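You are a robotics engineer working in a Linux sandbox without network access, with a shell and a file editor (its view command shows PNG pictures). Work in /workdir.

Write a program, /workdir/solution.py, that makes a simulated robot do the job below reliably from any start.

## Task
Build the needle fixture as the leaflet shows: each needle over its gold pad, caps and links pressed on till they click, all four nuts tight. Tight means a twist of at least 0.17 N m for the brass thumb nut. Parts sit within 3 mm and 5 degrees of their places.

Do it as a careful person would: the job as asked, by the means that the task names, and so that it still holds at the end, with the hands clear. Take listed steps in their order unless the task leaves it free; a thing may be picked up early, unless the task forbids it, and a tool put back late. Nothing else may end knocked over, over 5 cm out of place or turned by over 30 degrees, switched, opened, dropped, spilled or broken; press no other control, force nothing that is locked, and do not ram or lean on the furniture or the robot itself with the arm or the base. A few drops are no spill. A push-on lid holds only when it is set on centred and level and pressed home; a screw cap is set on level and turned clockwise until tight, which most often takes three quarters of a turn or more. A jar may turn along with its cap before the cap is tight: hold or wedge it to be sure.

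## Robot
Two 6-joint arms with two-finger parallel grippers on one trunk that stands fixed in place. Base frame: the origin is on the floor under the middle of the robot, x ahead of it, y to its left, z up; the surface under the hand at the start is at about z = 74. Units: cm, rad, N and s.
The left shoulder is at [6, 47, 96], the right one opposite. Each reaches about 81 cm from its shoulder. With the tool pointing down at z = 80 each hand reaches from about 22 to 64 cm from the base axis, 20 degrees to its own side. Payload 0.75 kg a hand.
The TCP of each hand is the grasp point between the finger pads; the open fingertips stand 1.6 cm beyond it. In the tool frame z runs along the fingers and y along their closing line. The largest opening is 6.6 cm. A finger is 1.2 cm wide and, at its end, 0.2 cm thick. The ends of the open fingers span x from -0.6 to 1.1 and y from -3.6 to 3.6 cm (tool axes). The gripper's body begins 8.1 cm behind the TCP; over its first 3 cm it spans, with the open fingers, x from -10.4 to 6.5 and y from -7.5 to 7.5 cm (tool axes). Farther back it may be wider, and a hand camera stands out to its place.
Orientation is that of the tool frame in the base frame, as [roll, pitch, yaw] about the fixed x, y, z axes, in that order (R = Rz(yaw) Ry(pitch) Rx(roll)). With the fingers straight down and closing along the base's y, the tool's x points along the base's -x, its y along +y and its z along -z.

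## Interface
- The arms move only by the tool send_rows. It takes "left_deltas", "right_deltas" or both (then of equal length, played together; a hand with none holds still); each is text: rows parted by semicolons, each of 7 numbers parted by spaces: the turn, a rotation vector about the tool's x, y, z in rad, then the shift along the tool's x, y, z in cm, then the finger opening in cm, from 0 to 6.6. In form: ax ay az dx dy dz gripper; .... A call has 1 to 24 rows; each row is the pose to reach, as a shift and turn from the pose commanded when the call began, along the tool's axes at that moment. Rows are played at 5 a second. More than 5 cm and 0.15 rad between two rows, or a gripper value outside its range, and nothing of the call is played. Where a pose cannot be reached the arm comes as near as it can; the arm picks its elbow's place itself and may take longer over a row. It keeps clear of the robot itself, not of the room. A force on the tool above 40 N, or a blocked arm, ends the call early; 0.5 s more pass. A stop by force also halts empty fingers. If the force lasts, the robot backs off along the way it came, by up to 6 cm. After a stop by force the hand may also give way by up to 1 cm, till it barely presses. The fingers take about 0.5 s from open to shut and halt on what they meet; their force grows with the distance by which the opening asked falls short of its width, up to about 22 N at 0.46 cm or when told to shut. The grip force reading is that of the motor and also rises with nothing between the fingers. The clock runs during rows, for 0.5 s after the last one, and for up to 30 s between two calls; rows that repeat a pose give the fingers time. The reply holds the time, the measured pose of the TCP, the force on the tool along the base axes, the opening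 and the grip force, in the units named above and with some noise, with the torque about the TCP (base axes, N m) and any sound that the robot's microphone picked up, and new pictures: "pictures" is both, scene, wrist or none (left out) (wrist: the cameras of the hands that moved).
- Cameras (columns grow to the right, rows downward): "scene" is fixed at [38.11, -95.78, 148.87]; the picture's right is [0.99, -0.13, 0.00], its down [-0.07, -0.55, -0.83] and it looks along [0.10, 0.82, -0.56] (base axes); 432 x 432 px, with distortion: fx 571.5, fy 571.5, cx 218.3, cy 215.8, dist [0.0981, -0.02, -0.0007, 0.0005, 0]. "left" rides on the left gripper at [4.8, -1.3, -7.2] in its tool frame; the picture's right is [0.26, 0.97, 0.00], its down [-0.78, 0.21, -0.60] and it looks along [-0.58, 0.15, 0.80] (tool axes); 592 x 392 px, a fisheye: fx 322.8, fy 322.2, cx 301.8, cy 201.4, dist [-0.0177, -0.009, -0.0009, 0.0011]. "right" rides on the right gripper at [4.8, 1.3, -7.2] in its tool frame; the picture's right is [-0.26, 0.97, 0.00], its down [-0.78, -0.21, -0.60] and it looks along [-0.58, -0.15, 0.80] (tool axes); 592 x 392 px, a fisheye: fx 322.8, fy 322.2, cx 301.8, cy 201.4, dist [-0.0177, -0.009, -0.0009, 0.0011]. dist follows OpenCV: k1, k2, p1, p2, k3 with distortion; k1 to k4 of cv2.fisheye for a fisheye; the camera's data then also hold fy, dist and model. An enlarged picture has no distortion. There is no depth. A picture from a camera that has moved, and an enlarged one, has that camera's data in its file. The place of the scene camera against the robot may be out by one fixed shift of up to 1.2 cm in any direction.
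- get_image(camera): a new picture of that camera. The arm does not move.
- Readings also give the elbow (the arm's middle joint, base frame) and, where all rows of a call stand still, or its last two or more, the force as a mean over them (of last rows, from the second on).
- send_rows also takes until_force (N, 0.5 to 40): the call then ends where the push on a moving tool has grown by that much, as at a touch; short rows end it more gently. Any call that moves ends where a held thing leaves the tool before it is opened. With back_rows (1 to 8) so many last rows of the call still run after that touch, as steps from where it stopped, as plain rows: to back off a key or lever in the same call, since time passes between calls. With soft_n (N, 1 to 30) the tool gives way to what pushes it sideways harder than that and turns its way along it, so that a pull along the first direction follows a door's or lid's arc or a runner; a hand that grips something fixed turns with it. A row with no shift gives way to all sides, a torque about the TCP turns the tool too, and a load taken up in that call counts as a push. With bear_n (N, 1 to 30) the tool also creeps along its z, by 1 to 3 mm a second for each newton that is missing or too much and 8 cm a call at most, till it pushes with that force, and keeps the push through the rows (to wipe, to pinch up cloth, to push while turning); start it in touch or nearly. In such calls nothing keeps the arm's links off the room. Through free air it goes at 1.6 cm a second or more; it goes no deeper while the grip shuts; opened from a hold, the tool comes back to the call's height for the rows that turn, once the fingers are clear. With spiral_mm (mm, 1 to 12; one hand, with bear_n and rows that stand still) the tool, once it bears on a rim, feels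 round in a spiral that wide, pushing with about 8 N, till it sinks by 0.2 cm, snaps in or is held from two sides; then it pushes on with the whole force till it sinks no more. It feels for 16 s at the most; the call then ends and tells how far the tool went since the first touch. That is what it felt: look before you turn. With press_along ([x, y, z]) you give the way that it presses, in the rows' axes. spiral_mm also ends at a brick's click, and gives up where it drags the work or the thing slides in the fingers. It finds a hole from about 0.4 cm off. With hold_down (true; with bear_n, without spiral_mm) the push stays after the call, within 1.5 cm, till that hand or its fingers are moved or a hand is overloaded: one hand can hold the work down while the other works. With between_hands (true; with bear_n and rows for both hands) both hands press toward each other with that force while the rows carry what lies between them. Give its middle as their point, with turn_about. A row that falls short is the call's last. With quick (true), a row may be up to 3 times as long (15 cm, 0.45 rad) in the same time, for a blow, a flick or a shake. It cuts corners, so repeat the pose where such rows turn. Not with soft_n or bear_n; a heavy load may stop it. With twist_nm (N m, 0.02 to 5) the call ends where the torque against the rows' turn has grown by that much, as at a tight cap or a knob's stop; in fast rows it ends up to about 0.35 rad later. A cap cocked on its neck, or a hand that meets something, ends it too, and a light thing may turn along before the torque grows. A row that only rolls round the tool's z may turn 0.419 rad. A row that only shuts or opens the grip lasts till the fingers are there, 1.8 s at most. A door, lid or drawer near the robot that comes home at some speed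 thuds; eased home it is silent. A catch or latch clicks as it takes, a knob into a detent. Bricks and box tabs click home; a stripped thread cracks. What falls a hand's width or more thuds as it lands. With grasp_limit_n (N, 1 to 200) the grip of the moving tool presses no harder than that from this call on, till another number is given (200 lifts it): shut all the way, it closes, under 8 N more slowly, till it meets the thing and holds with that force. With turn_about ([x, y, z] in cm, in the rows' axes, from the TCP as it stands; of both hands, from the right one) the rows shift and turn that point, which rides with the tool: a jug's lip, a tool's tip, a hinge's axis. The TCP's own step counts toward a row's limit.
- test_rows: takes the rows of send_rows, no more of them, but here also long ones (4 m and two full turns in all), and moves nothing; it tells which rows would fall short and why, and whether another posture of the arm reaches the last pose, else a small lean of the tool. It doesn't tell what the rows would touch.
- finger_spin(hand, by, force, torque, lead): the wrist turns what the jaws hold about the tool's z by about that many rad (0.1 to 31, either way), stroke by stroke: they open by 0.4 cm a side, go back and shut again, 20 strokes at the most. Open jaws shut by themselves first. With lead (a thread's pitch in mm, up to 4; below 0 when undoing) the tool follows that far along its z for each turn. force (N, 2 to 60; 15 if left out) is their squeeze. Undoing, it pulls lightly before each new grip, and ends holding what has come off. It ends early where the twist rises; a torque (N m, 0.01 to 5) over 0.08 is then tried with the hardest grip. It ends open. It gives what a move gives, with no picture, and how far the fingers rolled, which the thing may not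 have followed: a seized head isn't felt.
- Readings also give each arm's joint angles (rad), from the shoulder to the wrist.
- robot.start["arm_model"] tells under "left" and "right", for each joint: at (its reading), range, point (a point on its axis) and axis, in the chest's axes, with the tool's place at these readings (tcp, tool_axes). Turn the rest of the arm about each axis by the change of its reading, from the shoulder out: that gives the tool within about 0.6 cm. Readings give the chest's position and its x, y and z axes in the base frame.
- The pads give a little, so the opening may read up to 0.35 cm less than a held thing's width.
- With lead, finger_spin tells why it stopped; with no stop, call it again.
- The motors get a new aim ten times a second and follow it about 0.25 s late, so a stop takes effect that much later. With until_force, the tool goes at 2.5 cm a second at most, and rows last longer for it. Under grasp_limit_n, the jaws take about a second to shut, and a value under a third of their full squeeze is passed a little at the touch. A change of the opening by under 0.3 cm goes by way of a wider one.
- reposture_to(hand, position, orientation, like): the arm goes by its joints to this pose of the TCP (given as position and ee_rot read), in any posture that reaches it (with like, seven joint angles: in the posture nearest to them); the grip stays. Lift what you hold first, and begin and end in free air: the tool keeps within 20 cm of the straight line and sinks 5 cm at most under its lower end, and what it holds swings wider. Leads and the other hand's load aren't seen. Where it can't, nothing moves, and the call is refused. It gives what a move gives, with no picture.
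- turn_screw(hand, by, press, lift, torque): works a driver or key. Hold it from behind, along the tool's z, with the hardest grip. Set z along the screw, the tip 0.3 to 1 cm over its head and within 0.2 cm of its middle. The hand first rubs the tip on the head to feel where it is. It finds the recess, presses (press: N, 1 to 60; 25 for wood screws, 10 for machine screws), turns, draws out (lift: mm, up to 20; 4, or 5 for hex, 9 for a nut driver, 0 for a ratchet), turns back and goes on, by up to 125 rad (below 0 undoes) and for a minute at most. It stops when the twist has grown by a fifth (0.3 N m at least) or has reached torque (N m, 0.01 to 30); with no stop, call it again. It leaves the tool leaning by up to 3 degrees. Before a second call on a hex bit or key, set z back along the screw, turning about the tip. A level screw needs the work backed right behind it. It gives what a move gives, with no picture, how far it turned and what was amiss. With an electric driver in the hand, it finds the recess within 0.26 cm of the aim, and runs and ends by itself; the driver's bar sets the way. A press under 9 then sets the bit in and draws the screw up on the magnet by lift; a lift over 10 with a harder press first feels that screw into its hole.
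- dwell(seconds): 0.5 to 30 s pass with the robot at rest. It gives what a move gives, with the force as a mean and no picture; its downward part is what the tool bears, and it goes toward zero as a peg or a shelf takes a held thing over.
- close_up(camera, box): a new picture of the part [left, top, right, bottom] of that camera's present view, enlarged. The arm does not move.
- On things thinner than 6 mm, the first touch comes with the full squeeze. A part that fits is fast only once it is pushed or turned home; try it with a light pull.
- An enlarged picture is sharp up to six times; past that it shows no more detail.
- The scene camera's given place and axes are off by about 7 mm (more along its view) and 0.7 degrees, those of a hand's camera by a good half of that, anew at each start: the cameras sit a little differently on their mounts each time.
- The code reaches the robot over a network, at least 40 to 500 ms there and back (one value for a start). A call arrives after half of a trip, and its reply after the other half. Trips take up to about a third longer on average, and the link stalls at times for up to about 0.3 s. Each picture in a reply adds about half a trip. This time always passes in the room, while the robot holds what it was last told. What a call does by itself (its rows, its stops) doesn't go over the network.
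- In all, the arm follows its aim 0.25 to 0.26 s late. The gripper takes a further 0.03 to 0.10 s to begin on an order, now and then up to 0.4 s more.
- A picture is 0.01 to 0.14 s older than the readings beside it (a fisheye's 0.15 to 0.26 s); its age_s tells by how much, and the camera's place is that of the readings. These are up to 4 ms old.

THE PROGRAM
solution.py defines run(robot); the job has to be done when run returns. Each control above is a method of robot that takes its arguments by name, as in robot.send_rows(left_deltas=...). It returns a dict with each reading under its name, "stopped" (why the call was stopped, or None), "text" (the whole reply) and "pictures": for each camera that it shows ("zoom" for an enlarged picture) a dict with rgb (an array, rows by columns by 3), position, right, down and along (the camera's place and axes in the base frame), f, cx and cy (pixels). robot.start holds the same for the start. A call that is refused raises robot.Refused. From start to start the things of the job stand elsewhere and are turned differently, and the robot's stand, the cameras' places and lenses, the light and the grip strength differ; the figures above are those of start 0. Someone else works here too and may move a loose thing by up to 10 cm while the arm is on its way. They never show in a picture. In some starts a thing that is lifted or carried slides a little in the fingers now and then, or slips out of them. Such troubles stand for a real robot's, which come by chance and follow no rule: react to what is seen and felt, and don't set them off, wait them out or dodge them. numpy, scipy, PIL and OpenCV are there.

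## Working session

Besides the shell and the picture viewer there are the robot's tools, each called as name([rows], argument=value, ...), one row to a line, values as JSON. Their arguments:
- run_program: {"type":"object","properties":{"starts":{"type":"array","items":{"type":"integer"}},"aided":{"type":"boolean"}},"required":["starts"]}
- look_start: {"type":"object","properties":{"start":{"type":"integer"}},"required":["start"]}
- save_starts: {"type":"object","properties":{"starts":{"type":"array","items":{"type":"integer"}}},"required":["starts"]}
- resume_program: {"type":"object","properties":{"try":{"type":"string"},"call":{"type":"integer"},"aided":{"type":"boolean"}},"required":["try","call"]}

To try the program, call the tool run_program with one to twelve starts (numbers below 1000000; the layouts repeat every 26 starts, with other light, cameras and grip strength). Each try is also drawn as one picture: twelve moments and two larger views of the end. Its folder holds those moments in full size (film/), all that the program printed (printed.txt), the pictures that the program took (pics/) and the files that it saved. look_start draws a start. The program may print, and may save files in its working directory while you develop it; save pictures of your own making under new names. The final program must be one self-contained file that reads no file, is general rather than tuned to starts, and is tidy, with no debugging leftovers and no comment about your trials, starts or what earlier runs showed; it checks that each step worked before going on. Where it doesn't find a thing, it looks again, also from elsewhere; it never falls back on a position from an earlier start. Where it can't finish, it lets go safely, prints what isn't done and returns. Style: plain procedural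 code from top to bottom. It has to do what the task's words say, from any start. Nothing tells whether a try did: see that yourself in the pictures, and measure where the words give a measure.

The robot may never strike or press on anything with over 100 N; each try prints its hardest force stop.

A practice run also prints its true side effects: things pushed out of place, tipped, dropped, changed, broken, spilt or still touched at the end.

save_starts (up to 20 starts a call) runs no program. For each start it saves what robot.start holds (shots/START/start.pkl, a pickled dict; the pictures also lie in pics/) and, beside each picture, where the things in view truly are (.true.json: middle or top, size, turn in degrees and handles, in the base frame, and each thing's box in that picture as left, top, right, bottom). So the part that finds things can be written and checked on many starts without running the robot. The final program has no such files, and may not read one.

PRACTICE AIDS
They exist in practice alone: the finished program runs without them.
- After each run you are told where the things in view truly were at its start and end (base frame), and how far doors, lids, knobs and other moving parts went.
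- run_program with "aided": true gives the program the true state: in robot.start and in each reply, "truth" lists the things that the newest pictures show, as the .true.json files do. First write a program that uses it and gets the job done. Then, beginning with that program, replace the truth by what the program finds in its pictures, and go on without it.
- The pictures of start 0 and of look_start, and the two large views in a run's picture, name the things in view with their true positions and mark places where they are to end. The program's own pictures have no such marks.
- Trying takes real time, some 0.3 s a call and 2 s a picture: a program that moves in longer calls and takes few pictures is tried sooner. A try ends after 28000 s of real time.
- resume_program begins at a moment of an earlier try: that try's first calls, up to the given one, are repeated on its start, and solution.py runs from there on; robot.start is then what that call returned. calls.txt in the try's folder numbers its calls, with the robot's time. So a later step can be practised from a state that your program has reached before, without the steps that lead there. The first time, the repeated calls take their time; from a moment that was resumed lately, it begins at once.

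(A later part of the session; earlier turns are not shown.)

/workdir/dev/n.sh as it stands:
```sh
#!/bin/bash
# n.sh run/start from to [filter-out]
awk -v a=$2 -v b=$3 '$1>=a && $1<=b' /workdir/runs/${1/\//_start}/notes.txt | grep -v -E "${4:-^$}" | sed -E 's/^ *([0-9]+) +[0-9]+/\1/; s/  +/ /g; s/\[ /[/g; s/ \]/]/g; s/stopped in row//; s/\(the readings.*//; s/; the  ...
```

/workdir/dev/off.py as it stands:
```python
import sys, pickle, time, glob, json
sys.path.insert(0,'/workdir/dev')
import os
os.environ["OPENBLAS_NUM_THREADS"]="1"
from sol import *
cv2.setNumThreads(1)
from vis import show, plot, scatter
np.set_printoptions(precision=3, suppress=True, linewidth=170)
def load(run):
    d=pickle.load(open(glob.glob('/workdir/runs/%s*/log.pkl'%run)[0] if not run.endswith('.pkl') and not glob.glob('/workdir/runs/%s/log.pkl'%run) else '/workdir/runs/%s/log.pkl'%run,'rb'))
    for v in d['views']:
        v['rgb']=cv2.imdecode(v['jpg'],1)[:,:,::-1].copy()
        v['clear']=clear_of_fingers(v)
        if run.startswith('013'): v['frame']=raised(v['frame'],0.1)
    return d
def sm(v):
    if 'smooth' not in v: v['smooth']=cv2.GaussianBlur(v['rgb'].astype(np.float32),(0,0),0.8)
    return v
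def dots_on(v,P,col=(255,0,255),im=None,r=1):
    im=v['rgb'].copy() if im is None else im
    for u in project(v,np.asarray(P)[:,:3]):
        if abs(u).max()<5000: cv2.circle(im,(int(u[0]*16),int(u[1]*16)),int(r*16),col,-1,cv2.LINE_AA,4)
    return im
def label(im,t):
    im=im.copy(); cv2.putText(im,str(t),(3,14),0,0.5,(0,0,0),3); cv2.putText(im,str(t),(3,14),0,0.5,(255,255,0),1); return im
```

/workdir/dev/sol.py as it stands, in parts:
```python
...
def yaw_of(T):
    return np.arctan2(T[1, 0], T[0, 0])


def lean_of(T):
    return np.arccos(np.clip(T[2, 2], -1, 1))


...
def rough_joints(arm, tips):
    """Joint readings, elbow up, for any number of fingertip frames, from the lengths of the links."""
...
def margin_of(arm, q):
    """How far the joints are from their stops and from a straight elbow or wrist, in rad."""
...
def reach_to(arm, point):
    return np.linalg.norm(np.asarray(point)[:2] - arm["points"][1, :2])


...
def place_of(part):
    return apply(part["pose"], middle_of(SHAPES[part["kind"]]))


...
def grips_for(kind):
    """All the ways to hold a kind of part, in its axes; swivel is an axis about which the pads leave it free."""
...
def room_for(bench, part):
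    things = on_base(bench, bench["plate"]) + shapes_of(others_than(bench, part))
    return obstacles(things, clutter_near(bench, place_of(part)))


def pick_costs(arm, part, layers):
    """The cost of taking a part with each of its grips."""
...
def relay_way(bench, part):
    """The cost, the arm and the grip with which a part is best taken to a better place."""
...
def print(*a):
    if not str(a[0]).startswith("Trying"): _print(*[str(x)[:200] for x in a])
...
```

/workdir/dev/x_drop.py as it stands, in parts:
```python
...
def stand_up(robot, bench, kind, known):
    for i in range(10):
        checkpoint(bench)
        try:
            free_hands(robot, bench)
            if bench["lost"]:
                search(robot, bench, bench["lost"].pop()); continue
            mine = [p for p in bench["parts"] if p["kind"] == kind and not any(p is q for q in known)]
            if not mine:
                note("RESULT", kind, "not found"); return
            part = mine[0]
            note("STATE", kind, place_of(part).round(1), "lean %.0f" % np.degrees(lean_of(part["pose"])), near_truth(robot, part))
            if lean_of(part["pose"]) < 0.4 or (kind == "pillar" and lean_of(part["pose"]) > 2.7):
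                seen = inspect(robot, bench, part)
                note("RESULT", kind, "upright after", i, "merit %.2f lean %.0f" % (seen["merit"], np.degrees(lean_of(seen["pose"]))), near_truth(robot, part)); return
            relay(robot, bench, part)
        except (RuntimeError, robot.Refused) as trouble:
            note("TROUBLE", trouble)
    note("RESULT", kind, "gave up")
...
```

run_program(starts=[7,8,17,2,6,10,11,14,15], aided=true)

```text
start 7: the program ran to its end; ended at 786 s after 329 calls; force stops 0; side effects: none; picture: runs/021_start7/film.png
truly, at the start (base frame, cm): fixture base middle [55.5, -1.5, 76.5], turned -90.0 degrees; board nest middle [41.9, -1.2, 74.6], turned -92.0 degrees; red test board middle [39.8, -13.8, 74.8], turned 161.0 degrees; steel pillar middle [32.2, -19.7, 75.2], turned 161.0 degrees; red needle arm middle [64.6, 26.3, 74.5], turned -168.0 degrees; steel pillar middle [34.3, -2.7, 75.2], turned 156.0 degrees; yellow needle arm middle [48.2, 24.4, 74.5], turned -79.0 degrees; steel pillar middle [59.5, -22.3, 75.2], turned 77.0 degrees; green needle arm middle [46.5, 4.4, 74.6], turned 95.0 degrees; steel pillar middle [51.7, -23.5, 75.2], turned 172.0 degrees; black needle arm middle [52.2, 16.3, 75.9], turned 0.0 degrees; white retaining cap middle [35.0, 4.3, 74.8], turned 25.0 degrees; white retaining cap middle [37.5, -27.5, 74.8], turned -10.0 degrees; brass thumb nut middle [70.6, -23.2, 75.0], turned 35.0 degrees; brass thumb nut middle [65.2, -16.3, 75.0], turned -112.0 degrees; brass thumb nut middle [44.0, -28.6, 75.0], turned 45.0 degrees
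truly, at the end (base frame, cm): fixture base middle [55.5, -1.5, 76.5], turned -90.0 degrees; board nest middle [41.3, -2.6, 74.6], turned -79.0 degrees; red test board middle [40.0, -13.3, 74.8], turned -20.0 degrees; steel pillar middle [32.2, -19.7, 75.2], turned 161.0 degrees; red needle arm middle [35.9, 9.0, 75.1], turned -137.0 degrees; steel pillar middle [34.3, -2.7, 75.2], turned 156.0 degrees; yellow needle arm middle [32.7, -11.1, 74.5], turned -18.0 degrees; steel pillar middle [38.4, 9.0, 74.7], turned -1.0 degrees; green needle arm middle [46.6, 4.5, 74.6], turned 95.0 degrees; steel pillar middle [51.7, -23.5, 75.2], turned 172.0 degrees; black needle arm middle [52.2, 16.3, 75.9], turned 0.0 degrees; white retaining cap middle [36.7, 4.8, 75.1], turned 91.0 degrees; white retaining cap middle [37.5, -27.5, 74.8], turned -10.0 degrees; brass thumb nut middle [70.6, -23.2, 75.0], turned 35.0 degrees; brass thumb nut middle [65.2, -16.3, 75.0], turned -112.0 degrees; brass thumb nut middle [-15.5, 13.1, 5.8], turned -41.0 degrees
Not done: nest, board, cap, cap, red link, black link, pillar, pillar, pillar, pillar, red arm, yellow arm, green arm, black arm, nut, nut, nut, nut
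troubles 0 cpu 147 wall 1163 MB 253

start 8: the program ran to its end; ended at 945 s after 380 calls; force stops 6, the hardest at 40 N; side effects: none; picture: runs/021_start8/film.png
truly, at the start (base frame, cm): fixture base middle [55.5, -1.5, 76.5], turned -90.0 degrees; board nest middle [41.5, 3.7, 74.6], turned -87.0 degrees; red test board middle [40.8, -11.3, 74.8], turned -98.0 degrees; steel pillar middle [52.2, -22.3, 75.2], turned 131.0 degrees; red needle arm middle [68.5, 26.4, 74.5], turned -63.0 degrees; steel pillar middle [63.9, -16.2, 75.2], turned -117.0 degrees; yellow needle arm middle [43.0, 9.0, 75.4], turned 30.0 degrees; steel pillar middle [56.7, -23.1, 75.2], turned -38.0 degrees; green needle arm middle [60.9, 14.6, 76.0], turned -9.0 degrees; steel pillar middle [46.7, -16.7, 75.2], turned -160.0 degrees; black needle arm middle [52.2, 16.3, 75.9], turned 0.0 degrees; white retaining cap middle [32.7, 4.4, 74.8], turned -107.0 degrees; white retaining cap middle [33.7, -2.8, 74.8], turned -24.0 degrees; brass thumb nut middle [41.9, -24.6, 75.0], turned 7.0 degrees; brass thumb nut middle [34.1, -11.8, 75.0], turned -51.0 degrees; brass thumb nut middle [56.3, -17.5, 75.0], turned -170.0 degrees
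truly, at the end (base frame, cm): fixture base middle [55.5, -1.5, 76.5], turned -90.0 degrees; board nest middle [40.2, 1.0, 74.6], turned -87.0 degrees; red test board middle [40.6, -11.6, 74.8], turned -94.0 degrees; steel pillar middle [52.2, -22.3, 75.2], turned 131.0 degrees; red needle arm middle [43.7, 24.7, 74.6], turned -24.0 degrees; steel pillar middle [35.8, 8.1, 75.2], turned -63.0 degrees; yellow needle arm middle [38.7, 12.1, 74.6], turned -2.0 degrees; steel pillar middle [56.7, -23.1, 75.2], turned -38.0 degrees; green needle arm middle [60.9, 14.6, 76.0], turned -9.0 degrees; steel pillar middle [46.7, -16.7, 75.2], turned -160.0 degrees; black needle arm middle [33.8, -9.3, 74.6], turned 14.0 degrees; white retaining cap middle [32.0, 4.9, 74.8], turned -106.0 degrees; white retaining cap middle [33.0, -0.7, 75.1], turned 175.0 degrees; brass thumb nut middle [41.9, -24.6, 75.0], turned 7.0 degrees; brass thumb nut middle [34.1, -11.8, 75.0], turned -51.0 degrees; brass thumb nut middle [56.3, -17.5, 75.0], turned -170.0 degrees
Not done: nest, board, cap, cap, red link, black link, pillar, pillar, pillar, pillar, red arm, yellow arm, green arm, black arm, nut, nut, nut, nut
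troubles 15 cpu 155 wall 1319 MB 249

start 17: the program ran to its end; ended at 1189 s after 496 calls; force stops 1, the hardest at 40 N; side effects: none; picture: runs/021_start17/film.png
truly, at the start (base frame, cm): fixture base middle [50.5, -16.5, 76.5], turned -90.0 degrees; board nest middle [32.7, -38.2, 74.6], turned -142.0 degrees; red test board middle [32.3, -25.2, 74.8], turned -95.0 degrees; steel pillar middle [61.2, -11.1, 75.2], turned 3.0 degrees; red needle arm middle [55.0, 7.8, 74.5], turned -85.0 degrees; steel pillar middle [46.8, -40.7, 75.2], turned -167.0 degrees; yellow needle arm middle [37.9, -11.1, 74.5], turned -78.0 degrees; steel pillar middle [28.8, -10.2, 75.2], turned -93.0 degrees; green needle arm middle [55.8, 0.6, 75.9], turned -1.0 degrees; steel pillar middle [55.3, -29.6, 75.2], turned -99.0 degrees; black needle arm middle [48.8, -0.7, 75.1], turned 172.0 degrees; white retaining cap middle [47.3, -33.4, 74.8], turned -19.0 degrees; white retaining cap middle [33.5, -5.6, 74.8], turned -83.0 degrees; brass thumb nut middle [30.1, -14.7, 75.0], turned -169.0 degrees; brass thumb nut middle [36.2, -16.1, 75.0], turned 134.0 degrees; brass thumb nut middle [55.2, -38.5, 75.0], turned 80.0 degrees
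truly, at the end (base frame, cm): fixture base middle [50.5, -16.5, 76.5], turned -90.0 degrees; board nest middle [32.8, -38.3, 74.6], turned 109.0 degrees; red test board middle [32.4, -24.6, 74.8], turned 79.0 degrees; steel pillar middle [61.2, -11.1, 75.2], turned 3.0 degrees; red needle arm middle [36.6, -11.2, 74.5], turned -33.0 degrees; steel pillar middle [48.8, -38.8, 75.2], turned 1.0 degrees; yellow needle arm middle [38.6, -13.2, 74.5], turned -4.0 degrees; steel pillar middle [28.8, -10.3, 75.2], turned -93.0 degrees; green needle arm middle [31.5, -14.7, 75.1], turned 61.0 degrees; steel pillar middle [55.3, -29.6, 75.2], turned -99.0 degrees; black needle arm middle [48.9, -0.9, 75.1], turned 173.0 degrees; white retaining cap middle [39.5, -35.8, 74.8], turned 109.0 degrees; white retaining cap middle [33.5, -5.6, 74.8], turned -83.0 degrees; brass thumb nut middle [52.1, -44.4, 75.2], turned -144.0 degrees; brass thumb nut middle [36.3, -16.1, 75.0], turned 135.0 degrees; brass thumb nut middle [55.1, -38.4, 75.0], turned 80.0 degrees
Not done: nest, board, cap, cap, red link, black link, pillar, pillar, pillar, pillar, red arm, yellow arm, green arm, black arm, nut, nut, nut, nut
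troubles 2 cpu 256 wall 1665 MB 261

start 2: the program ran to its end; ended at 1088 s after 407 calls; force stops 1, the hardest at 40 N; side effects: none; picture: runs/021_start2/film.png
truly, at the start (base frame, cm): fixture base middle [60.5, -6.5, 76.5], turned -90.0 degrees; board nest middle [44.4, -7.3, 74.6], turned 6.0 degrees; red test board middle [39.6, -17.5, 74.8], turned -75.0 degrees; steel pillar middle [48.3, -32.1, 75.2], turned 167.0 degrees; red needle arm middle [45.6, 1.0, 74.5], turned -51.0 degrees; steel pillar middle [71.2, -22.1, 75.2], turned 89.0 degrees; yellow needle arm middle [52.6, 11.8, 75.9], turned 0.0 degrees; steel pillar middle [45.9, -18.3, 75.2], turned 9.0 degrees; green needle arm middle [38.1, 20.0, 74.5], turned 87.0 degrees; steel pillar middle [73.4, -29.0, 75.2], turned -160.0 degrees; black needle arm middle [60.2, 10.2, 75.6], turned -69.0 degrees; white retaining cap middle [49.5, 20.1, 74.8], turned 27.0 degrees; white retaining cap middle [62.6, -29.7, 74.8], turned 1.0 degrees; brass thumb nut middle [58.4, -24.6, 75.0], turned -124.0 degrees; brass thumb nut middle [47.5, -22.5, 75.0], turned 121.0 degrees; brass thumb nut middle [65.7, -22.5, 75.0], turned -163.0 degrees
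truly, at the end (base frame, cm): fixture base middle [60.5, -6.5, 76.5], turned -90.0 degrees; board nest middle [45.6, -8.1, 74.6], turned -19.0 degrees; red test board middle [38.3, -16.9, 74.8], turned 107.0 degrees; steel pillar middle [48.3, -32.1, 75.2], turned 167.0 degrees; red needle arm middle [49.4, -1.1, 74.5], turned 27.0 degrees; steel pillar middle [71.2, -22.1, 75.2], turned 89.0 degrees; yellow needle arm middle [41.1, 1.2, 74.6], turned 168.0 degrees; steel pillar middle [46.4, -18.6, 75.2], turned 8.0 degrees; green needle arm middle [34.6, -6.5, 74.5], turned 3.0 degrees; steel pillar middle [73.4, -29.0, 75.2], turned -160.0 degrees; black needle arm middle [60.2, 10.2, 75.6], turned -69.0 degrees; white retaining cap middle [49.5, 20.1, 74.8], turned 27.0 degrees; white retaining cap middle [47.1, -16.2, 74.8], turned -19.0 degrees; brass thumb nut middle [58.4, -24.6, 75.0], turned -124.0 degrees; brass thumb nut middle [54.3, 5.2, 75.2], turned 71.0 degrees; brass thumb nut middle [65.7, -22.5, 75.0], turned -163.0 degrees
Not done: nest, board, cap, cap, red link, black link, pillar, pillar, pillar, pillar, red arm, yellow arm, green arm, black arm, nut, nut, nut, nut
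troubles 5 cpu 190 wall 1443 MB 252

start 6: the program ran to its end; ended at 752 s after 296 calls; force stops 0; side effects: none; picture: runs/021_start6/film.png
truly, at the start (base frame, cm): fixture base middle [55.5, 8.5, 76.5], turned -90.0 degrees; board nest middle [38.0, 14.4, 74.6], turned -90.0 degrees; red test board middle [57.0, -9.2, 74.8], turned -76.0 degrees; steel pillar middle [49.2, -11.4, 75.2], turned 150.0 degrees; red needle arm middle [56.6, 25.5, 75.9], turned -154.0 degrees; steel pillar middle [41.8, -14.9, 75.2], turned -49.0 degrees; yellow needle arm middle [49.1, 26.6, 75.9], turned 11.0 degrees; steel pillar middle [56.3, -18.5, 75.2], turned -108.0 degrees; green needle arm middle [64.0, 36.1, 75.6], turned 172.0 degrees; steel pillar middle [32.0, -4.9, 75.2], turned -46.0 degrees; black needle arm middle [37.7, 18.7, 75.1], turned -52.0 degrees; white retaining cap middle [43.9, -0.9, 74.8], turned -23.0 degrees; white retaining cap middle [38.0, -6.4, 74.8], turned 113.0 degrees; brass thumb nut middle [50.4, -16.1, 75.0], turned 121.0 degrees; brass thumb nut middle [36.7, -16.1, 75.0], turned -173.0 degrees; brass thumb nut middle [36.3, 2.1, 75.0], turned -124.0 degrees
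truly, at the end (base frame, cm): 
Not done: nest, board, cap, cap, red link, black link, pillar, pillar, pillar, pillar, red arm, yellow arm, green arm, black arm, nut, nut, nut, nut
troubles 1 cpu 115 wall 1030 MB 249

start 10: the program ran to its end; ended at 750 s after 311 calls; force stops 0; side effects: nj arm2 on the floor; picture: runs/021_start10/film.png
truly, at the start (base frame, cm): fixture base middle [55.5, -1.5, 76.5], turned -90.0 degrees; board nest middle [41.4, 3.6, 74.6], turned -91.0 degrees; red test board middle [42.2, -10.0, 74.8], turned -80.0 degrees; steel pillar middle [30.5, -18.4, 75.2], turned 81.0 degrees; red needle arm middle [55.4, 19.6, 75.9], turned 179.0 degrees; steel pillar middle [38.9, -26.9, 75.2], turned 159.0 degrees; yellow needle arm middle [47.6, 16.8, 75.9], turned 0.0 degrees; steel pillar middle [56.0, -22.3, 75.2], turned -57.0 degrees; green needle arm middle [61.7, 21.9, 75.6], turned 125.0 degrees; steel pillar middle [50.9, -17.1, 75.2], turned -136.0 degrees; black needle arm middle [51.3, 18.9, 75.9], turned -175.0 degrees; white retaining cap middle [35.0, 0.5, 74.8], turned -90.0 degrees; white retaining cap middle [31.8, 6.0, 74.8], turned -115.0 degrees; brass thumb nut middle [34.8, -5.7, 75.0], turned -3.0 degrees; brass thumb nut middle [61.1, -19.4, 75.0], turned 42.0 degrees; brass thumb nut middle [39.6, -21.3, 75.0], turned -21.0 degrees
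truly, at the end (base frame, cm): fixture base middle [55.5, -1.5, 76.5], turned -90.0 degrees; board nest middle [42.1, 2.6, 74.6], turned 72.0 degrees; red test board middle [41.9, -9.5, 74.8], turned -97.0 degrees; steel pillar middle [30.5, -18.4, 75.2], turned 81.0 degrees; red needle arm middle [36.9, 26.2, 74.6], turned 159.0 degrees; steel pillar middle [36.2, -3.4, 74.7], turned -168.0 degrees; yellow needle arm middle [35.0, -14.3, 74.5], turned 71.0 degrees; steel pillar middle [56.0, -22.3, 75.2], turned -57.0 degrees; green needle arm middle [24.9, -11.6, 1.1], turned -143.0 degrees; steel pillar middle [50.9, -17.1, 75.2], turned -136.0 degrees; black needle arm middle [51.3, 18.9, 75.9], turned -175.0 degrees; white retaining cap middle [34.0, 0.5, 74.8], turned -109.0 degrees; white retaining cap middle [31.8, 6.3, 74.8], turned -115.0 degrees; brass thumb nut middle [34.7, -5.8, 75.0], turned -3.0 degrees; brass thumb nut middle [13.6, -9.5, 5.8], turned 119.0 degrees; brass thumb nut middle [39.6, -21.3, 75.0], turned -21.0 degrees
Not done: nest, board, cap, cap, red link, black link, pillar, pillar, pillar, pillar, red arm, yellow arm, green arm, black arm, nut, nut, nut, nut
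troubles 2 cpu 121 wall 1105 MB 249

start 11: the program ran to its end; ended at 689 s after 333 calls; force stops 0; side effects: none; picture: runs/021_start11/film.png
truly, at the start (base frame, cm): fixture base middle [55.5, 3.5, 76.5], turned -90.0 degrees; board nest middle [41.5, 8.7, 74.6], turned -87.0 degrees; red test board middle [41.7, -4.0, 74.8], turned -87.0 degrees; steel pillar middle [55.6, -19.7, 75.2], turned 10.0 degrees; red needle arm middle [48.5, 20.7, 75.9], turned -26.0 degrees; steel pillar middle [32.6, -12.6, 75.2], turned 136.0 degrees; yellow needle arm middle [43.3, 30.2, 74.5], turned -82.0 degrees; steel pillar middle [47.1, -20.3, 75.2], turned 72.0 degrees; green needle arm middle [62.8, 19.3, 75.9], turned -28.0 degrees; steel pillar middle [66.2, -11.0, 75.2], turned -12.0 degrees; black needle arm middle [35.3, 8.1, 74.5], turned -165.0 degrees; white retaining cap middle [37.6, -19.1, 74.8], turned -72.0 degrees; white retaining cap middle [30.6, 7.4, 74.8], turned 84.0 degrees; brass thumb nut middle [33.8, -6.9, 75.0], turned -179.0 degrees; brass thumb nut middle [48.0, -14.7, 75.0], turned -74.0 degrees; brass thumb nut middle [60.9, -11.3, 75.0], turned -160.0 degrees
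truly, at the end (base frame, cm): fixture base middle [55.5, 3.5, 76.5], turned -90.0 degrees; board nest middle [41.1, 8.2, 74.8], turned -78.0 degrees; red test board middle [43.1, -3.9, 74.8], turned -86.0 degrees; steel pillar middle [55.6, -19.7, 75.2], turned 10.0 degrees; red needle arm middle [54.5, 28.5, 75.1], turned -101.0 degrees; steel pillar middle [32.6, -12.6, 75.2], turned 136.0 degrees; yellow needle arm middle [43.4, 31.8, 74.6], turned -80.0 degrees; steel pillar middle [47.1, -20.3, 75.2], turned 72.0 degrees; green needle arm middle [62.8, 19.3, 75.9], turned -28.0 degrees; steel pillar middle [35.7, 9.5, 74.7], turned -1.0 degrees; black needle arm middle [34.2, 9.1, 74.5], turned -171.0 degrees; white retaining cap middle [39.6, 2.1, 74.9], turned -7.0 degrees; white retaining cap middle [30.6, 7.4, 74.8], turned 84.0 degrees; brass thumb nut middle [33.8, -6.9, 75.0], turned -179.0 degrees; brass thumb nut middle [32.5, 2.9, 75.0], turned 23.0 degrees; brass thumb nut middle [60.9, -11.3, 75.0], turned -160.0 degrees
Not done: nest, board, cap, cap, red link, black link, pillar, pillar, pillar, pillar, red arm, yellow arm, green arm, black arm, nut, nut, nut, nut
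troubles 1 cpu 130 wall 1068 MB 273

start 14: the program ran to its end; ended at 672 s after 271 calls; force stops 0; side effects: none; picture: runs/021_start14/film.png
truly, at the start (base frame, cm): fixture base middle [55.5, -1.5, 76.5], turned -90.0 degrees; board nest middle [41.5, 3.7, 74.6], turned -87.0 degrees; red test board middle [40.5, -14.2, 74.8], turned -97.0 degrees; steel pillar middle [54.3, -17.5, 75.2], turned 88.0 degrees; red needle arm middle [56.8, 16.3, 75.9], turned 0.0 degrees; steel pillar middle [37.2, -29.2, 75.2], turned -48.0 degrees; yellow needle arm middle [39.2, -1.3, 75.1], turned 13.0 degrees; steel pillar middle [48.8, -17.4, 75.2], turned -80.0 degrees; green needle arm middle [64.8, 25.3, 74.5], turned 168.0 degrees; steel pillar middle [68.7, -17.6, 75.2], turned 170.0 degrees; black needle arm middle [51.0, 18.0, 75.9], turned 144.0 degrees; white retaining cap middle [33.3, 3.6, 74.8], turned 29.0 degrees; white retaining cap middle [35.2, 11.2, 74.8], turned 89.0 degrees; brass thumb nut middle [44.2, -24.9, 75.0], turned 130.0 degrees; brass thumb nut middle [31.9, -2.7, 75.0], turned -167.0 degrees; brass thumb nut middle [33.3, -18.0, 75.0], turned -26.0 degrees
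truly, at the end (base frame, cm): fixture base middle [55.5, -1.5, 76.5], turned -90.0 degrees; board nest middle [45.0, -23.6, 74.6], turned 178.0 degrees; red test board middle [41.9, -14.1, 74.8], turned -86.0 degrees; steel pillar middle [54.3, -17.5, 75.2], turned 88.0 degrees; red needle arm middle [56.8, 16.3, 75.9], turned 0.0 degrees; steel pillar middle [37.2, -29.2, 75.2], turned -48.0 degrees; yellow needle arm middle [40.9, -1.5, 74.6], turned 71.0 degrees; steel pillar middle [48.8, -17.4, 75.2], turned -80.0 degrees; green needle arm middle [35.3, -4.2, 74.6], turned 120.0 degrees; black needle arm middle [36.1, -10.8, 75.1], turned 139.0 degrees; white retaining cap middle [32.9, 3.6, 74.8], turned 30.0 degrees; white retaining cap middle [34.2, 5.5, 75.1], turned -119.0 degrees; brass thumb nut middle [37.1, 4.7, 75.0], turned 118.0 degrees; brass thumb nut middle [31.8, -2.6, 75.0], turned -166.0 degrees; brass thumb nut middle [33.3, -18.0, 75.0], turned -26.0 degrees; brass thumb nut middle [32.6, -10.1, 75.0], turned -7.0 degrees
Not done: nest, board, cap, cap, red link, black link, pillar, pillar, pillar, pillar, red arm, yellow arm, green arm, black arm, nut, nut, nut, nut
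troubles 1 cpu 120 wall 965 MB 250

start 15: the program ran to its end; ended at 849 s after 339 calls; force stops 0; side effects: nj pillar0 on the floor; nj nut2 on the floor; picture: runs/021_start15/film.png
truly, at the start (base frame, cm): fixture base middle [55.5, -1.5, 76.5], turned -90.0 degrees; board nest middle [41.5, 3.7, 74.6], turned -87.0 degrees; red test board middle [41.1, -9.9, 74.8], turned -102.0 degrees; steel pillar middle [57.6, -15.8, 75.2], turned -36.0 degrees; red needle arm middle [56.8, 16.3, 75.9], turned 0.0 degrees; steel pillar middle [32.6, -19.2, 75.2], turned 92.0 degrees; yellow needle arm middle [62.8, 27.7, 74.5], turned 112.0 degrees; steel pillar middle [49.8, -18.0, 75.2], turned -167.0 degrees; green needle arm middle [49.8, 17.5, 75.0], turned 94.0 degrees; steel pillar middle [53.7, -17.0, 75.2], turned 139.0 degrees; black needle arm middle [41.8, 5.6, 75.1], turned -142.0 degrees; white retaining cap middle [33.4, 9.5, 74.8], turned -102.0 degrees; white retaining cap middle [32.8, -0.7, 74.8], turned -27.0 degrees; brass thumb nut middle [65.6, -19.3, 75.0], turned -158.0 degrees; brass thumb nut middle [39.0, -24.1, 75.0], turned 74.0 degrees; brass thumb nut middle [33.3, -28.9, 75.0], turned -77.0 degrees
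truly, at the end (base frame, cm): fixture base middle [55.5, -1.5, 76.5], turned -90.0 degrees; board nest middle [42.2, 1.9, 74.6], turned -96.0 degrees; red test board middle [41.6, -11.2, 74.8], turned -175.0 degrees; steel pillar middle [29.7, -1.5, 0.7], turned -75.0 degrees; red needle arm middle [56.8, 16.3, 75.9], turned 0.0 degrees; steel pillar middle [32.6, -19.2, 75.2], turned 92.0 degrees; yellow needle arm middle [49.5, 24.6, 74.6], turned 10.0 degrees; steel pillar middle [49.8, -18.0, 75.2], turned -167.0 degrees; green needle arm middle [32.5, -13.6, 74.5], turned -17.0 degrees; steel pillar middle [53.7, -17.0, 75.2], turned 139.0 degrees; black needle arm middle [37.2, -16.2, 75.1], turned 59.0 degrees; white retaining cap middle [32.3, 9.2, 74.8], turned -133.0 degrees; white retaining cap middle [30.0, 0.5, 74.8], turned 40.0 degrees; brass thumb nut middle [65.6, -19.3, 75.0], turned -158.0 degrees; brass thumb nut middle [39.0, -24.1, 75.0], turned 74.0 degrees; brass thumb nut middle [107.4, -109.3, 1.2], turned 122.0 degrees
Not done: nest, board, cap, cap, red link, black link, pillar, pillar, pillar, pillar, red arm, yellow arm, green arm, black arm, nut, nut, nut, nut
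troubles 2 cpu 127 wall 1164 MB 252
```

```bash
cd /workdir; for s in 7 8 17 2 6 10 11 14 15; do echo "== $s"; grep -E "RESULT|STATE|TROUBLE|ALREADY|STOPPED|CRASH" runs/021_start$s/notes.txt | sed -E 's/^ *([0-9]+) +[0-9]+/\1/; s/  +/ /g; s/\[ /[/g; s/stopped in row//; s/\(the readings.*//; s/; the commanded pose.*//; s/upright after/OK/; s/RESULT //; s/TROUBLE/!/' | awk '{ if ($2=="STATE") {st=$0; next_is=1; if (prev!="") print prev; prev=$0} else { if ($0 ~ / OK 0 / || $0 ~ / OK 1 /) {prev=""; sub(/merit.*tilt/,"tilt"); print} else { if (prev!="") print prev; prev=""; print } } }' | cut -c1-110; done
```

```text
== 7
178 red arm OK 0 tilt 180
203 pillar OK 0 tilt 90
227 nut OK 0 tilt 0
248 yellow arm OK 0 tilt 10
269 cap OK 0 tilt 120
288 red link OK 0 merit -0.17 lean 0 no truth
288 green arm absent
310 board OK 0 tilt 0
328 nest OK 0 tilt 0
== 8
86 ALREADY yellow arm
86 STATE yellow arm [43.9 8.5 75.5] lean 82 truth [43. 9. 75.4] tilt 80
96 ! something lies where the yellow arm was to go
110 STATE yellow arm [39.5 10.4 74.6] lean 87 truth [38.4 10.8 74.6] tilt 90
132 STATE yellow arm [35.2 12.4 74.6] lean 10 truth [34.3 12.7 74.5] tilt 10
136 yellow arm OK 4 merit 0.84 lean 10 truth [34.3 12.7 74.5] tilt 10
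162 black arm OK 0 tilt 90
184 pillar OK 0 tilt 0
193 ! the fingers didn't get hold of the nut
198 nut OK 0 tilt 0
214 ! something lies where the yellow arm was to go
218 ! something lies where the yellow arm was to go
224 STATE yellow arm [53.1 24.4 74.5] lean 9 truth [38.7 12.1 74.6] tilt 90
229 yellow arm OK 2 merit -0.33 lean 70 truth [38.7 12.1 74.6] tilt 90
252 cap OK 0 tilt 115
276 black link OK 0 merit -0.02 lean 0 no truth
292 ! something lies where the red arm was to go
295 ! something lies where the red arm was to go
298 !  8 (left hand): the force on the tool passed its limit at 40 N 
304 !  8 (left hand): the force on the tool passed its limit at 40 N 
310 !  7 (left hand): the force on the tool passed its limit at 40 N 
315 !  7 (left hand): the force on the tool passed its limit at 40 N 
320 !  7 (left hand): the force on the tool passed its limit at 40 N 
325 !  7 (left hand): the force on the tool passed its limit at 40 N 
330 ! something lies where the red arm was to go
333 ! something lies where the red arm was to go
333 red arm gave up
360 board OK 0 tilt 0
365 ! the nest doesn't lie as it did
379 nest OK 1 tilt 0
== 17
315 yellow arm OK 0 tilt 10
334 pillar OK 0 tilt 0
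352 nut OK 0 tilt 0
367 ! something lies where the green arm was to go
377 green arm OK 1 tilt 180
399 cap OK 0 tilt 180
425 red link OK 0 merit 0.59 lean 90 no truth
451 red arm OK 0 tilt 9
471 board OK 0 tilt 0
484 !  10 (right hand): the force on the tool passed its limit at 40 N 
495 nest OK 1 tilt 0
== 2
110 green arm OK 0 tilt 10
114 !  4 (right hand): the force on the tool passed its limit at 40 N 
121 pillar OK 0 tilt 0
139 nut OK 0 tilt 90
161 yellow arm OK 0 tilt 90
183 cap OK 0 tilt 115
189 ! the red link doesn't lie as it did
204 STATE red link [34.8 6.3 74.5] lean 90 no truth
217 STATE red link [37.6 20.3 74.5] lean 90 no truth
231 STATE red link [41.7 20.4 75.5] lean 0 no truth
235 red link OK 3 merit 0.68 lean 0 no truth
237 ! the red arm doesn't lie as it did
254 STATE red arm [46.5 -0. 74.6] lean 90 truth [46.9 -0.2 74.6] tilt 90
277 STATE red arm [48.2 1.3 74.6] lean 90 truth [48.5 1.3 74.6] tilt 90
303 STATE red arm [48.4 1.5 74.6] lean 89 truth [48.8 1.4 74.6] tilt 90
328 STATE red arm [46.4 -11.6 74.6] lean 89 truth [46.6 -11.9 74.6] tilt 90
335 ! the fingers didn't get hold of the red arm
335 STATE red arm [46.4 -11.6 74.6] lean 89 truth [46.6 -11.9 74.6] tilt 90
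361 red arm gave up
382 board OK 0 tilt 0
396 ! something lies where the nest was to go
406 nest OK 1 tilt 0
== 6
101 red arm OK 0 tilt 90
111 !  5 (right hand): the held thing left the tool
122 STATE pillar [51.5 -12. 74.8] lean 90 truth [50.4 -10.4 74.7] tilt 90
136 STATE pillar [34.2 9.3 75.2] lean 180 truth [32.3 10.5 75.2] tilt 180
143 pillar OK 2 merit 0.81 lean 180 truth [32.3 10.5 75.2] tilt 180
168 nut OK 0 tilt 0
189 black arm OK 0 tilt 9
208 cap OK 0 tilt 0
230 black link OK 0 merit -0.03 lean 0 no truth
250 green arm OK 0 tilt 180
272 board OK 0 tilt 0
295 nest OK 0 merit 0.83 lean 0 no truth
== 10
111 green arm OK 0 tilt 180
132 pillar OK 0 tilt 90
156 nut OK 0 tilt 0
177 yellow arm OK 0 tilt 10
199 cap OK 0 tilt 0
204 ! the black link doesn't lie as it did
212 STATE black link [35. -11.4 74.5] lean 90 no truth
224 STATE black link [45.5 -21.2 74.5] lean 90 no truth
237 STATE black link [45.1 -21.6 75.5] lean 0 no truth
242 black link OK 3 merit 0.64 lean 0 no truth
264 red arm OK 0 tilt 90
285 board OK 0 tilt 0
301 ! something lies where the nest was to go
310 nest OK 1 tilt 0
== 11
86 green arm no grip
107 pillar OK 0 tilt 90
129 nut OK 0 tilt 0
152 red arm OK 0 tilt 180
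177 cap OK 0 tilt 0
182 ! the red link doesn't lie as it did
267 red link not found
288 yellow arm OK 0 tilt 90
310 board OK 0 tilt 0
332 nest OK 0 tilt 1
== 14
118 black arm OK 0 tilt 180
138 pillar OK 0 tilt 90
159 nut OK 0 tilt 180
180 green arm OK 0 tilt 90
204 cap OK 0 tilt 115
204 red link no grip
206 ! the yellow arm doesn't lie as it did
231 yellow arm OK 1 tilt 0
249 board OK 0 tilt 0
270 nest OK 0 tilt 0
== 15
139 black arm OK 0 tilt 180
159 pillar OK 0 tilt 0
180 nut OK 0 tilt 0
193 ! something lies where the yellow arm was to go
204 yellow arm OK 1 tilt 90
224 cap OK 0 tilt 0
229 ! the red link doesn't lie as it did
237 STATE red link [31.6 -9.7 74.5] lean 90 no truth
250 STATE red link [33.3 -10.3 74.5] lean 90 no truth
264 STATE red link [31.6 -5.8 75.5] lean 0 no truth
268 red link OK 3 merit 0.59 lean 0 no truth
293 green arm OK 0 tilt 10
315 board OK 0 tilt 0
338 nest OK 0 tilt 0
```

```bash
cd /workdir; W=150 dev/n.sh 021/8 86 136 "blotch"; echo; W=150 dev/n.sh 021/2 236 361 "blotch|relay cost|search"
```

```text
86 inspect black arm 0.61 -> 0.72 [53.2 15.6 76.] lean 1
86 stock nest:0.70 board:0.78 cap:0.81 cap:0.75 pillar:0.89 pillar:0.85 pillar:0.84 pillar:0.82 nut:0.86 nut:0.85 nut:0.85 nut:0.78 red_link:0.69 blac
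86 ALREADY yellow arm
86 STATE yellow arm [43.9 8.5 75.5] lean 82 truth [43. 9. 75.4] tilt 80
86 relay cost 48.5
86 take yellow arm left [43.9 8.5 75.5] lean 10 w 0.89 cost 5.0
88 seen #39 0.69 [0.07 -0.05 -0.02] [-0. -0.1 -0.1]
91 at grip [0.08 -0.11 0.02]
92 shut 0.87 of 0.89
93 put yellow arm [40. 25.6 74.6] lean 40 cost 42.3
95 in hand #40 [0.62 0.58 0.57 0.5] w 0.87 [0.18 0.05 -0.1 0. 0. -0.]
96 down [-0.24 0.32 -0.83]
96 TROUBLE something lies where the yellow arm was to go
96 put yellow arm [36.2 10. 74.6] lean 40 cost 45.1
99 in hand #41 [0.65 0.59 0.59 0.55] w 0.87 [0.16 0.05 -0.1 0. 0. -0.]
100 down [-0.03 0.21 -0.38]
102 search yellow arm 2
110 inspect yellow arm 0.58 -> 0.70 [39.5 10.4 74.6] lean 87
110 STATE yellow arm [39.5 10.4 74.6] lean 87 truth [38.4 10.8 74.6] tilt 90
110 relay cost 45.9
110 take yellow arm left [39.5 10.4 74.6] lean 23 w 0.89 cost 5.0
113 seen #46 0.76 [0.08 -0.04 0.] [0. -0.3 0.4]
116 at grip [-0.13 -0.16 0.2]
117 shut 0.89 of 0.89
118 put yellow arm [38.1 11.9 74.6] lean 40 cost 40.8
121 in hand #47 [0.71 0.64 0.55 0.55] w 0.89 [0.17 0.03 0.14 0. -0.1 0.]
122 down [-0. 0.16 -0.04]
124 search yellow arm 2
132 inspect yellow arm 0.78 -> 0.84 [35.2 12.4 74.6] lean 10
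132 STATE yellow arm [35.2 12.4 74.6] lean 10 truth [34.3 12.7 74.5] tilt 10
136 RESULT yellow arm upright after 4 merit 0.84 lean 10 truth [34.3 12.7 74.5] tilt 10
136 take black arm left [53.2 15.6 76.] lean 8 w 1.79 cost 0.0

237 seen #69 0.28 [1.48 -1.41 0.02] [0. -0.2 0.8]
237 TROUBLE the red arm doesn't lie as it did
254 inspect red arm 0.58 -> 0.66 [46.5 -0. 74.6] lean 90
254 STATE red arm [46.5 -0. 74.6] lean 90 truth [46.9 -0.2 74.6] tilt 90
254 take red arm right [46.5 -0. 74.6] lean 13 w 0.84 cost 8.8
256 seen #74 0.73 [-0.01 -0.02 0.01] [-0.2 -0.1 -0.1]
259 at grip [0.03 0.02 -0.08]
260 shut 0.84 of 0.84
261 put red arm [47.8 5.2 74.6] lean 40 cost 48.4
263 in hand #75 [0.7 0.66 0.67 0.64] w 0.84 [0.03 -0.05 -0.08 -0. -0.1 0.]
264 down [0.04 -0.09 -0.01]
277 inspect red arm 0.61 -> 0.74 [48.2 1.3 74.6] lean 90
277 STATE red arm [48.2 1.3 74.6] lean 90 truth [48.5 1.3 74.6] tilt 90
277 take red arm right [48.2 1.3 74.6] lean 30 w 0.84 cost 8.8
282 seen #80 0.73 [0.05 0.04 0.03] [0.1 -0.4 0.1]
285 at grip [0. 0.16 0.07]
286 shut 0.86 of 0.84
287 put red arm [48.9 5.5 74.6] lean 40 cost 48.0
289 in hand #81 [0.66 0.61 0.6 0.58] w 0.85 [0.05 0. 0.09 -0. 0.1 0.]
290 down [0.09 0. -0.02]
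303 inspect red arm 0.60 -> 0.75 [48.4 1.5 74.6] lean 89
303 STATE red arm [48.4 1.5 74.6] lean 89 truth [48.8 1.4 74.6] tilt 90
303 take red arm right [48.4 1.5 74.6] lean 22 w 0.84 cost 8.0
309 seen #86 0.70 [0.04 -0.02 -0.01] [0.1 0.3 0.2]
312 at grip [0.12 -0.06 0.12]
313 shut 0.77 of 0.84
314 put red arm [42.6 -12.7 74.6] lean 40 cost 52.9
317 in hand #87 [0.53 0.49 0.48 0.55] w 0.77 [0.26 -0.05 0.34 0. -3.1 0.]
318 down [0.02 0.03 0.25]
328 inspect red arm 0.65 -> 0.67 [46.4 -11.6 74.6] lean 89
328 STATE red arm [46.4 -11.6 74.6] lean 89 truth [46.6 -11.9 74.6] tilt 90
328 take red arm right [46.4 -11.6 74.6] lean 5 w 0.89 cost 5.0
331 seen #92 0.59 [-0.01 0.01 0.] [0.3 0.1 0.2]
334 at grip [-0.35 0.21 0.56]
335 TROUBLE the fingers didn't get hold of the red arm
335 STATE red arm [46.4 -11.6 74.6] lean 89 truth [46.6 -11.9 74.6] tilt 90
335 take red arm right [46.4 -11.6 74.6] lean 5 w 0.84 cost 6.8
337 seen #93 0.62 [0.03 0. -0.] [0.3 0. -0.]
340 at grip [0.06 0.07 -0.05]
341 shut 0.84 of 0.84
342 put red arm [47.5 2.6 74.6] lean 40 cost 50.1
344 in hand #94 [0.74 0.7 0.69 0.62] w 0.84 [-0.05 -0. -0. -0. 0.1 0.]
345 down [0. 0.08 0.03]
361 inspect red arm 0.75 -> 0.77 [49.1 -0.9 74.5] lean 9
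361 RESULT red arm gave up
361 take board right [39.3 -17.3 74.8] lean 0 w 1.47 cost 0.0
```

```bash
cd /workdir; cat dev/s1.py; for s in 2 10 11 14 15; do grep -E "stock" runs/021_start$s/notes.txt | cut -c1-20,150-400; grep -E "link" runs/021_start$s/notes.txt | grep -E "inspect|take" | head -5 | cut -c1-120; grep -A1 -E "take (red|black) link" runs/021_start$s/notes.txt | grep seen | head -3; done
```

```text
from off import *
# usage: s1.py size cols run:n,n,n run:tag ...
size,cols=int(sys.argv[1]),int(sys.argv[2]); ims=[]
for arg in sys.argv[3:]:
    run,sel=arg.split(':')[:2]; raw=arg.count(':')>1
    d=pickle.load(open('/workdir/runs/%s/log.pkl'%run.replace('/','_start'),'rb'))
    for v in d['views']:
        if (sel[0].isdigit() and str(v['n']) in sel.split(',')) or (not sel[0].isdigit() and sel in v['tag']):
            v['rgb']=cv2.imdecode(v['jpg'],1)[:,:,::-1].copy(); im=v['rgb']
            if 'fit' in v:
                k,T=v['fit']
                if raw:
                    c=cut_out(dict(v,clear=np.ones(im.shape[:2],np.float32)),apply(T,middle_of(SHAPES[k])),radius_of(SHAPES[k])+float(arg.split(':')[2]),size/2/(radius_of(SHAPES[k])+float(arg.split(':')[2])))
                    c['rgb']=c['rgb'].clip(0,255).astype(np.uint8); v=dict(v,**c); v.pop('model',0); v.pop('fy',0)
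                im=dots_on(v,edges_from(SHAPES[k],T,v['frame'][:3,3]),r=1.0)
            ims.append(label(cv2.resize(im,(size,size*im.shape[0]//im.shape[1]),interpolation=cv2.INTER_AREA),'%s %d %s'%(run,v['n'],v['tag'])))
show(ims,cols)
  86  424 stock nest.67 black_link:0.63 red_arm:0.83 yellow_arm:0.86 green_arm:0.87 black_arm:0.59
  70  312 inspect black link 0.63 -> 0.63 [39.1  7.  74.5] lean 90
 183  705 take red link left [37.4  2.  75.5] lean 0 w 1.08 cost 0.0
 204  761 inspect red link 0.61 -> 0.62 [34.8  6.3 74.5] lean 90
 204  762 take red link left [34.8  6.3 74.5] lean 4 w 2.98 cost 6.0
 217  802 take red link left [37.6 20.3 74.5] lean 38 w 2.98 cost 6.0
 189  720   seen #58 -0.28 [0.69 0.88 0.  ] [ 0.   0.  12.8]
 206  770   seen #63 0.51 [-0.03 -0.01  0.  ] [-0.   0.   0.5]
 220  813   seen #65 0.75 [0.05 0.   0.  ] [ 0.   0.  -0.1]
  86  398 stock nest.66 black_link:0.72 red_arm:0.87 yellow_arm:0.88 green_arm:0.85 black_arm:0.68
 199  749 take black link right [ 35.9 -12.   75.5] lean 9 w 1.08 cost 0.0
 212  793 inspect black link 0.57 -> 0.72 [ 35.  -11.4  74.5] lean 90
 212  793 take black link right [ 35.  -11.4  74.5] lean 4 w 2.98 cost 6.8
 224  829 take black link right [ 45.5 -21.2  74.5] lean 47 w 2.98 cost 6.0
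 204  764   seen #59 0.30 [-1.16 -0.25 -0.  ] [0.  0.  1.8]
 214  799   seen #64 0.70 [-0.02 -0.1   0.01] [ 0.   0.  -1.9]
 226  835   seen #66 0.72 [-0.23 -0.07 -0.01] [-0.  -0.  -0.5]
  86  370 stock nest.75 black_link:0.71 red_arm:0.81 yellow_arm:0.71 green_arm:0.83 black_arm:0.81
 177  646 take red link left [30.5 -0.6 75.5] lean 0 w 1.08 cost 0.0
 182  660   seen #55 -0.40 [-1.19  0.05 -0.  ] [0.  0.  2.1]
  96  451 stock nest.67 black_link:0.79 red_arm:0.85 yellow_arm:0.78 green_arm:0.86 black_arm:0.75
  74  303 inspect red link 0.63 -> 0.67 [71.9 24.  75.5] lean 0
  82  405 stock boarlink:0.66 red_arm:0.86 yellow_arm:0.84 green_arm:0.84 black_arm:0.69
 224  824 take red link right [33.1 -9.5 75.5] lean 0 w 1.08 cost 0.0
 237  861 inspect red link 0.54 -> 0.51 [30.4 -9.7 74.5] lean 90
 237  863 take red link right [31.6 -9.7 74.5] lean 5 w 2.98 cost 6.0
 250  905 take red link right [ 33.3 -10.3  74.5] lean 47 w 2.98 cost 6.0
 229  837   seen #73 0.02 [-0.64 -0.2  -0.  ] [-0.  -0.  -1.4]
 239  872   seen #78 0.65 [-0.05 -0.   -0.  ] [-0.   0.   0.3]
 253  917   seen #80 0.78 [ 0.1   0.38 -0.01] [ 0.  -0.  -0.4]
```

```bash
cd /workdir/dev; python3 s1.py 250 5 021/2:58,63,65 021/10:59,64 021/11:55 021/15:73,78 021/2:74,75; sed -n 1,12p ../runs/021_start14/notes.txt | cut -c1-100
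```

```text
  19   85 calibrated right 7 [54.9 -0.9]
  34  144 calibrated left 7 [54.9 -0.9]
  70  255 inspect nest 0.62 -> 0.74 [40.9  4.2 74.7] lean 0
  74  303 inspect red link 0.63 -> 0.67 [71.9 24.  75.5] lean 0
  74  318     blotch 0.01 up 0.98
  74  318     blotch 0.01 up 0.88
  78  334     blotch 0.01 up 0.81
  78  334     blotch 0.02 up 0.70
  78  334     blotch 0.11 up 0.86
  78  334     blotch 0.01 up -0.81
  78  334     blotch 0.11 up -0.88
  78  335 inspect red arm 0.86 -> 0.85 [56.  16.8 76. ] lean 1
```

View /workdir/pics/m.png

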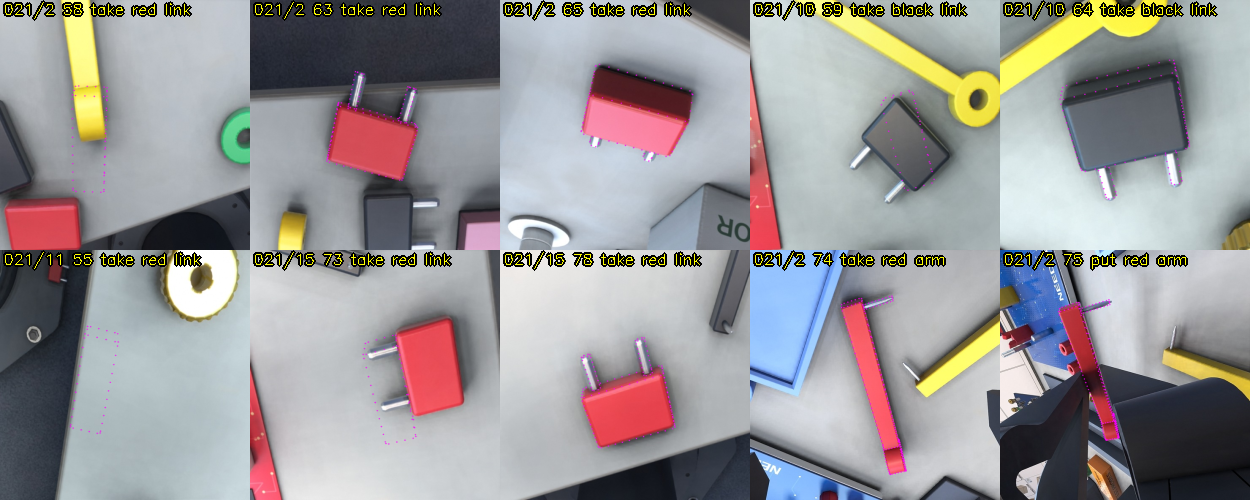

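```bash
cd /workdir/dev; cat > v5.py <<'EOF'
from off import *
import zlib
for s,kind in ((11,'green arm'),(14,'red link')):
    d=pickle.load(open('/workdir/runs/021_start%d/log.pkl'%s,'rb')); b=d['snap']['ready']; del d
    part=[p for p in b['parts'] if p['kind']==kind][0]
    print(s,place_of(part),'lean %.0f yaw %.0f'%(np.degrees(lean_of(part['pose'])),np.degrees(yaw_of(part['pose']))))
    for p in b['parts']:
        if np.linalg.norm(place_of(p)-place_of(part))<9: print('   near',p['kind'],place_of(p),'yaw %.0f'%np.degrees(yaw_of(p['pose'])))
    grips=grips_for(kind)
    for arm in b['arms']:
        c=pick_costs(arm,part,room_for(b,part))
        tips=part['pose']@grips['frame']; m=margin_of(arm,rough_joints(arm,tips)); ok=tips[:,2,2]<-0.6
        print('  ',arm['side'],'reach %.1f'%reach_to(arm,place_of(part)),'finite',np.isfinite(c).sum(),'min %.1f'%c.min(),'down',ok.sum(),'best margin %.2f'%m[ok].max())
        for i in np.argsort(c)[:3]:
            if np.isfinite(c[i]): print('      ',grips['touch'][i],'%.1f'%c[i],'tilt %.0f'%np.degrees(np.pi-lean_of(tips[i])))
    print([round(relay_way(b,part)[0],1) for _ in range(3)])
EOF
python3 v5.py
```

```text
11 [62.227 19.473 75.952] lean 1 yaw -118
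   near green arm [62.227 19.473 75.952] yaw -118
   right reach 87.1 finite 0 min inf down 260 best margin -0.34
   left reach 62.6 finite 0 min inf down 260 best margin 0.03
[inf, inf, inf]
14 [71.927 24.033 75.505] lean 0 yaw 117
   near red link [71.927 24.033 75.505] yaw 117
   near green arm [63.96  26.066 74.485] yaw 78
   right reach 96.9 finite 0 min inf down 104 best margin -0.36
   left reach 69.8 finite 0 min inf down 104 best margin -0.18
[inf, inf, inf]
```

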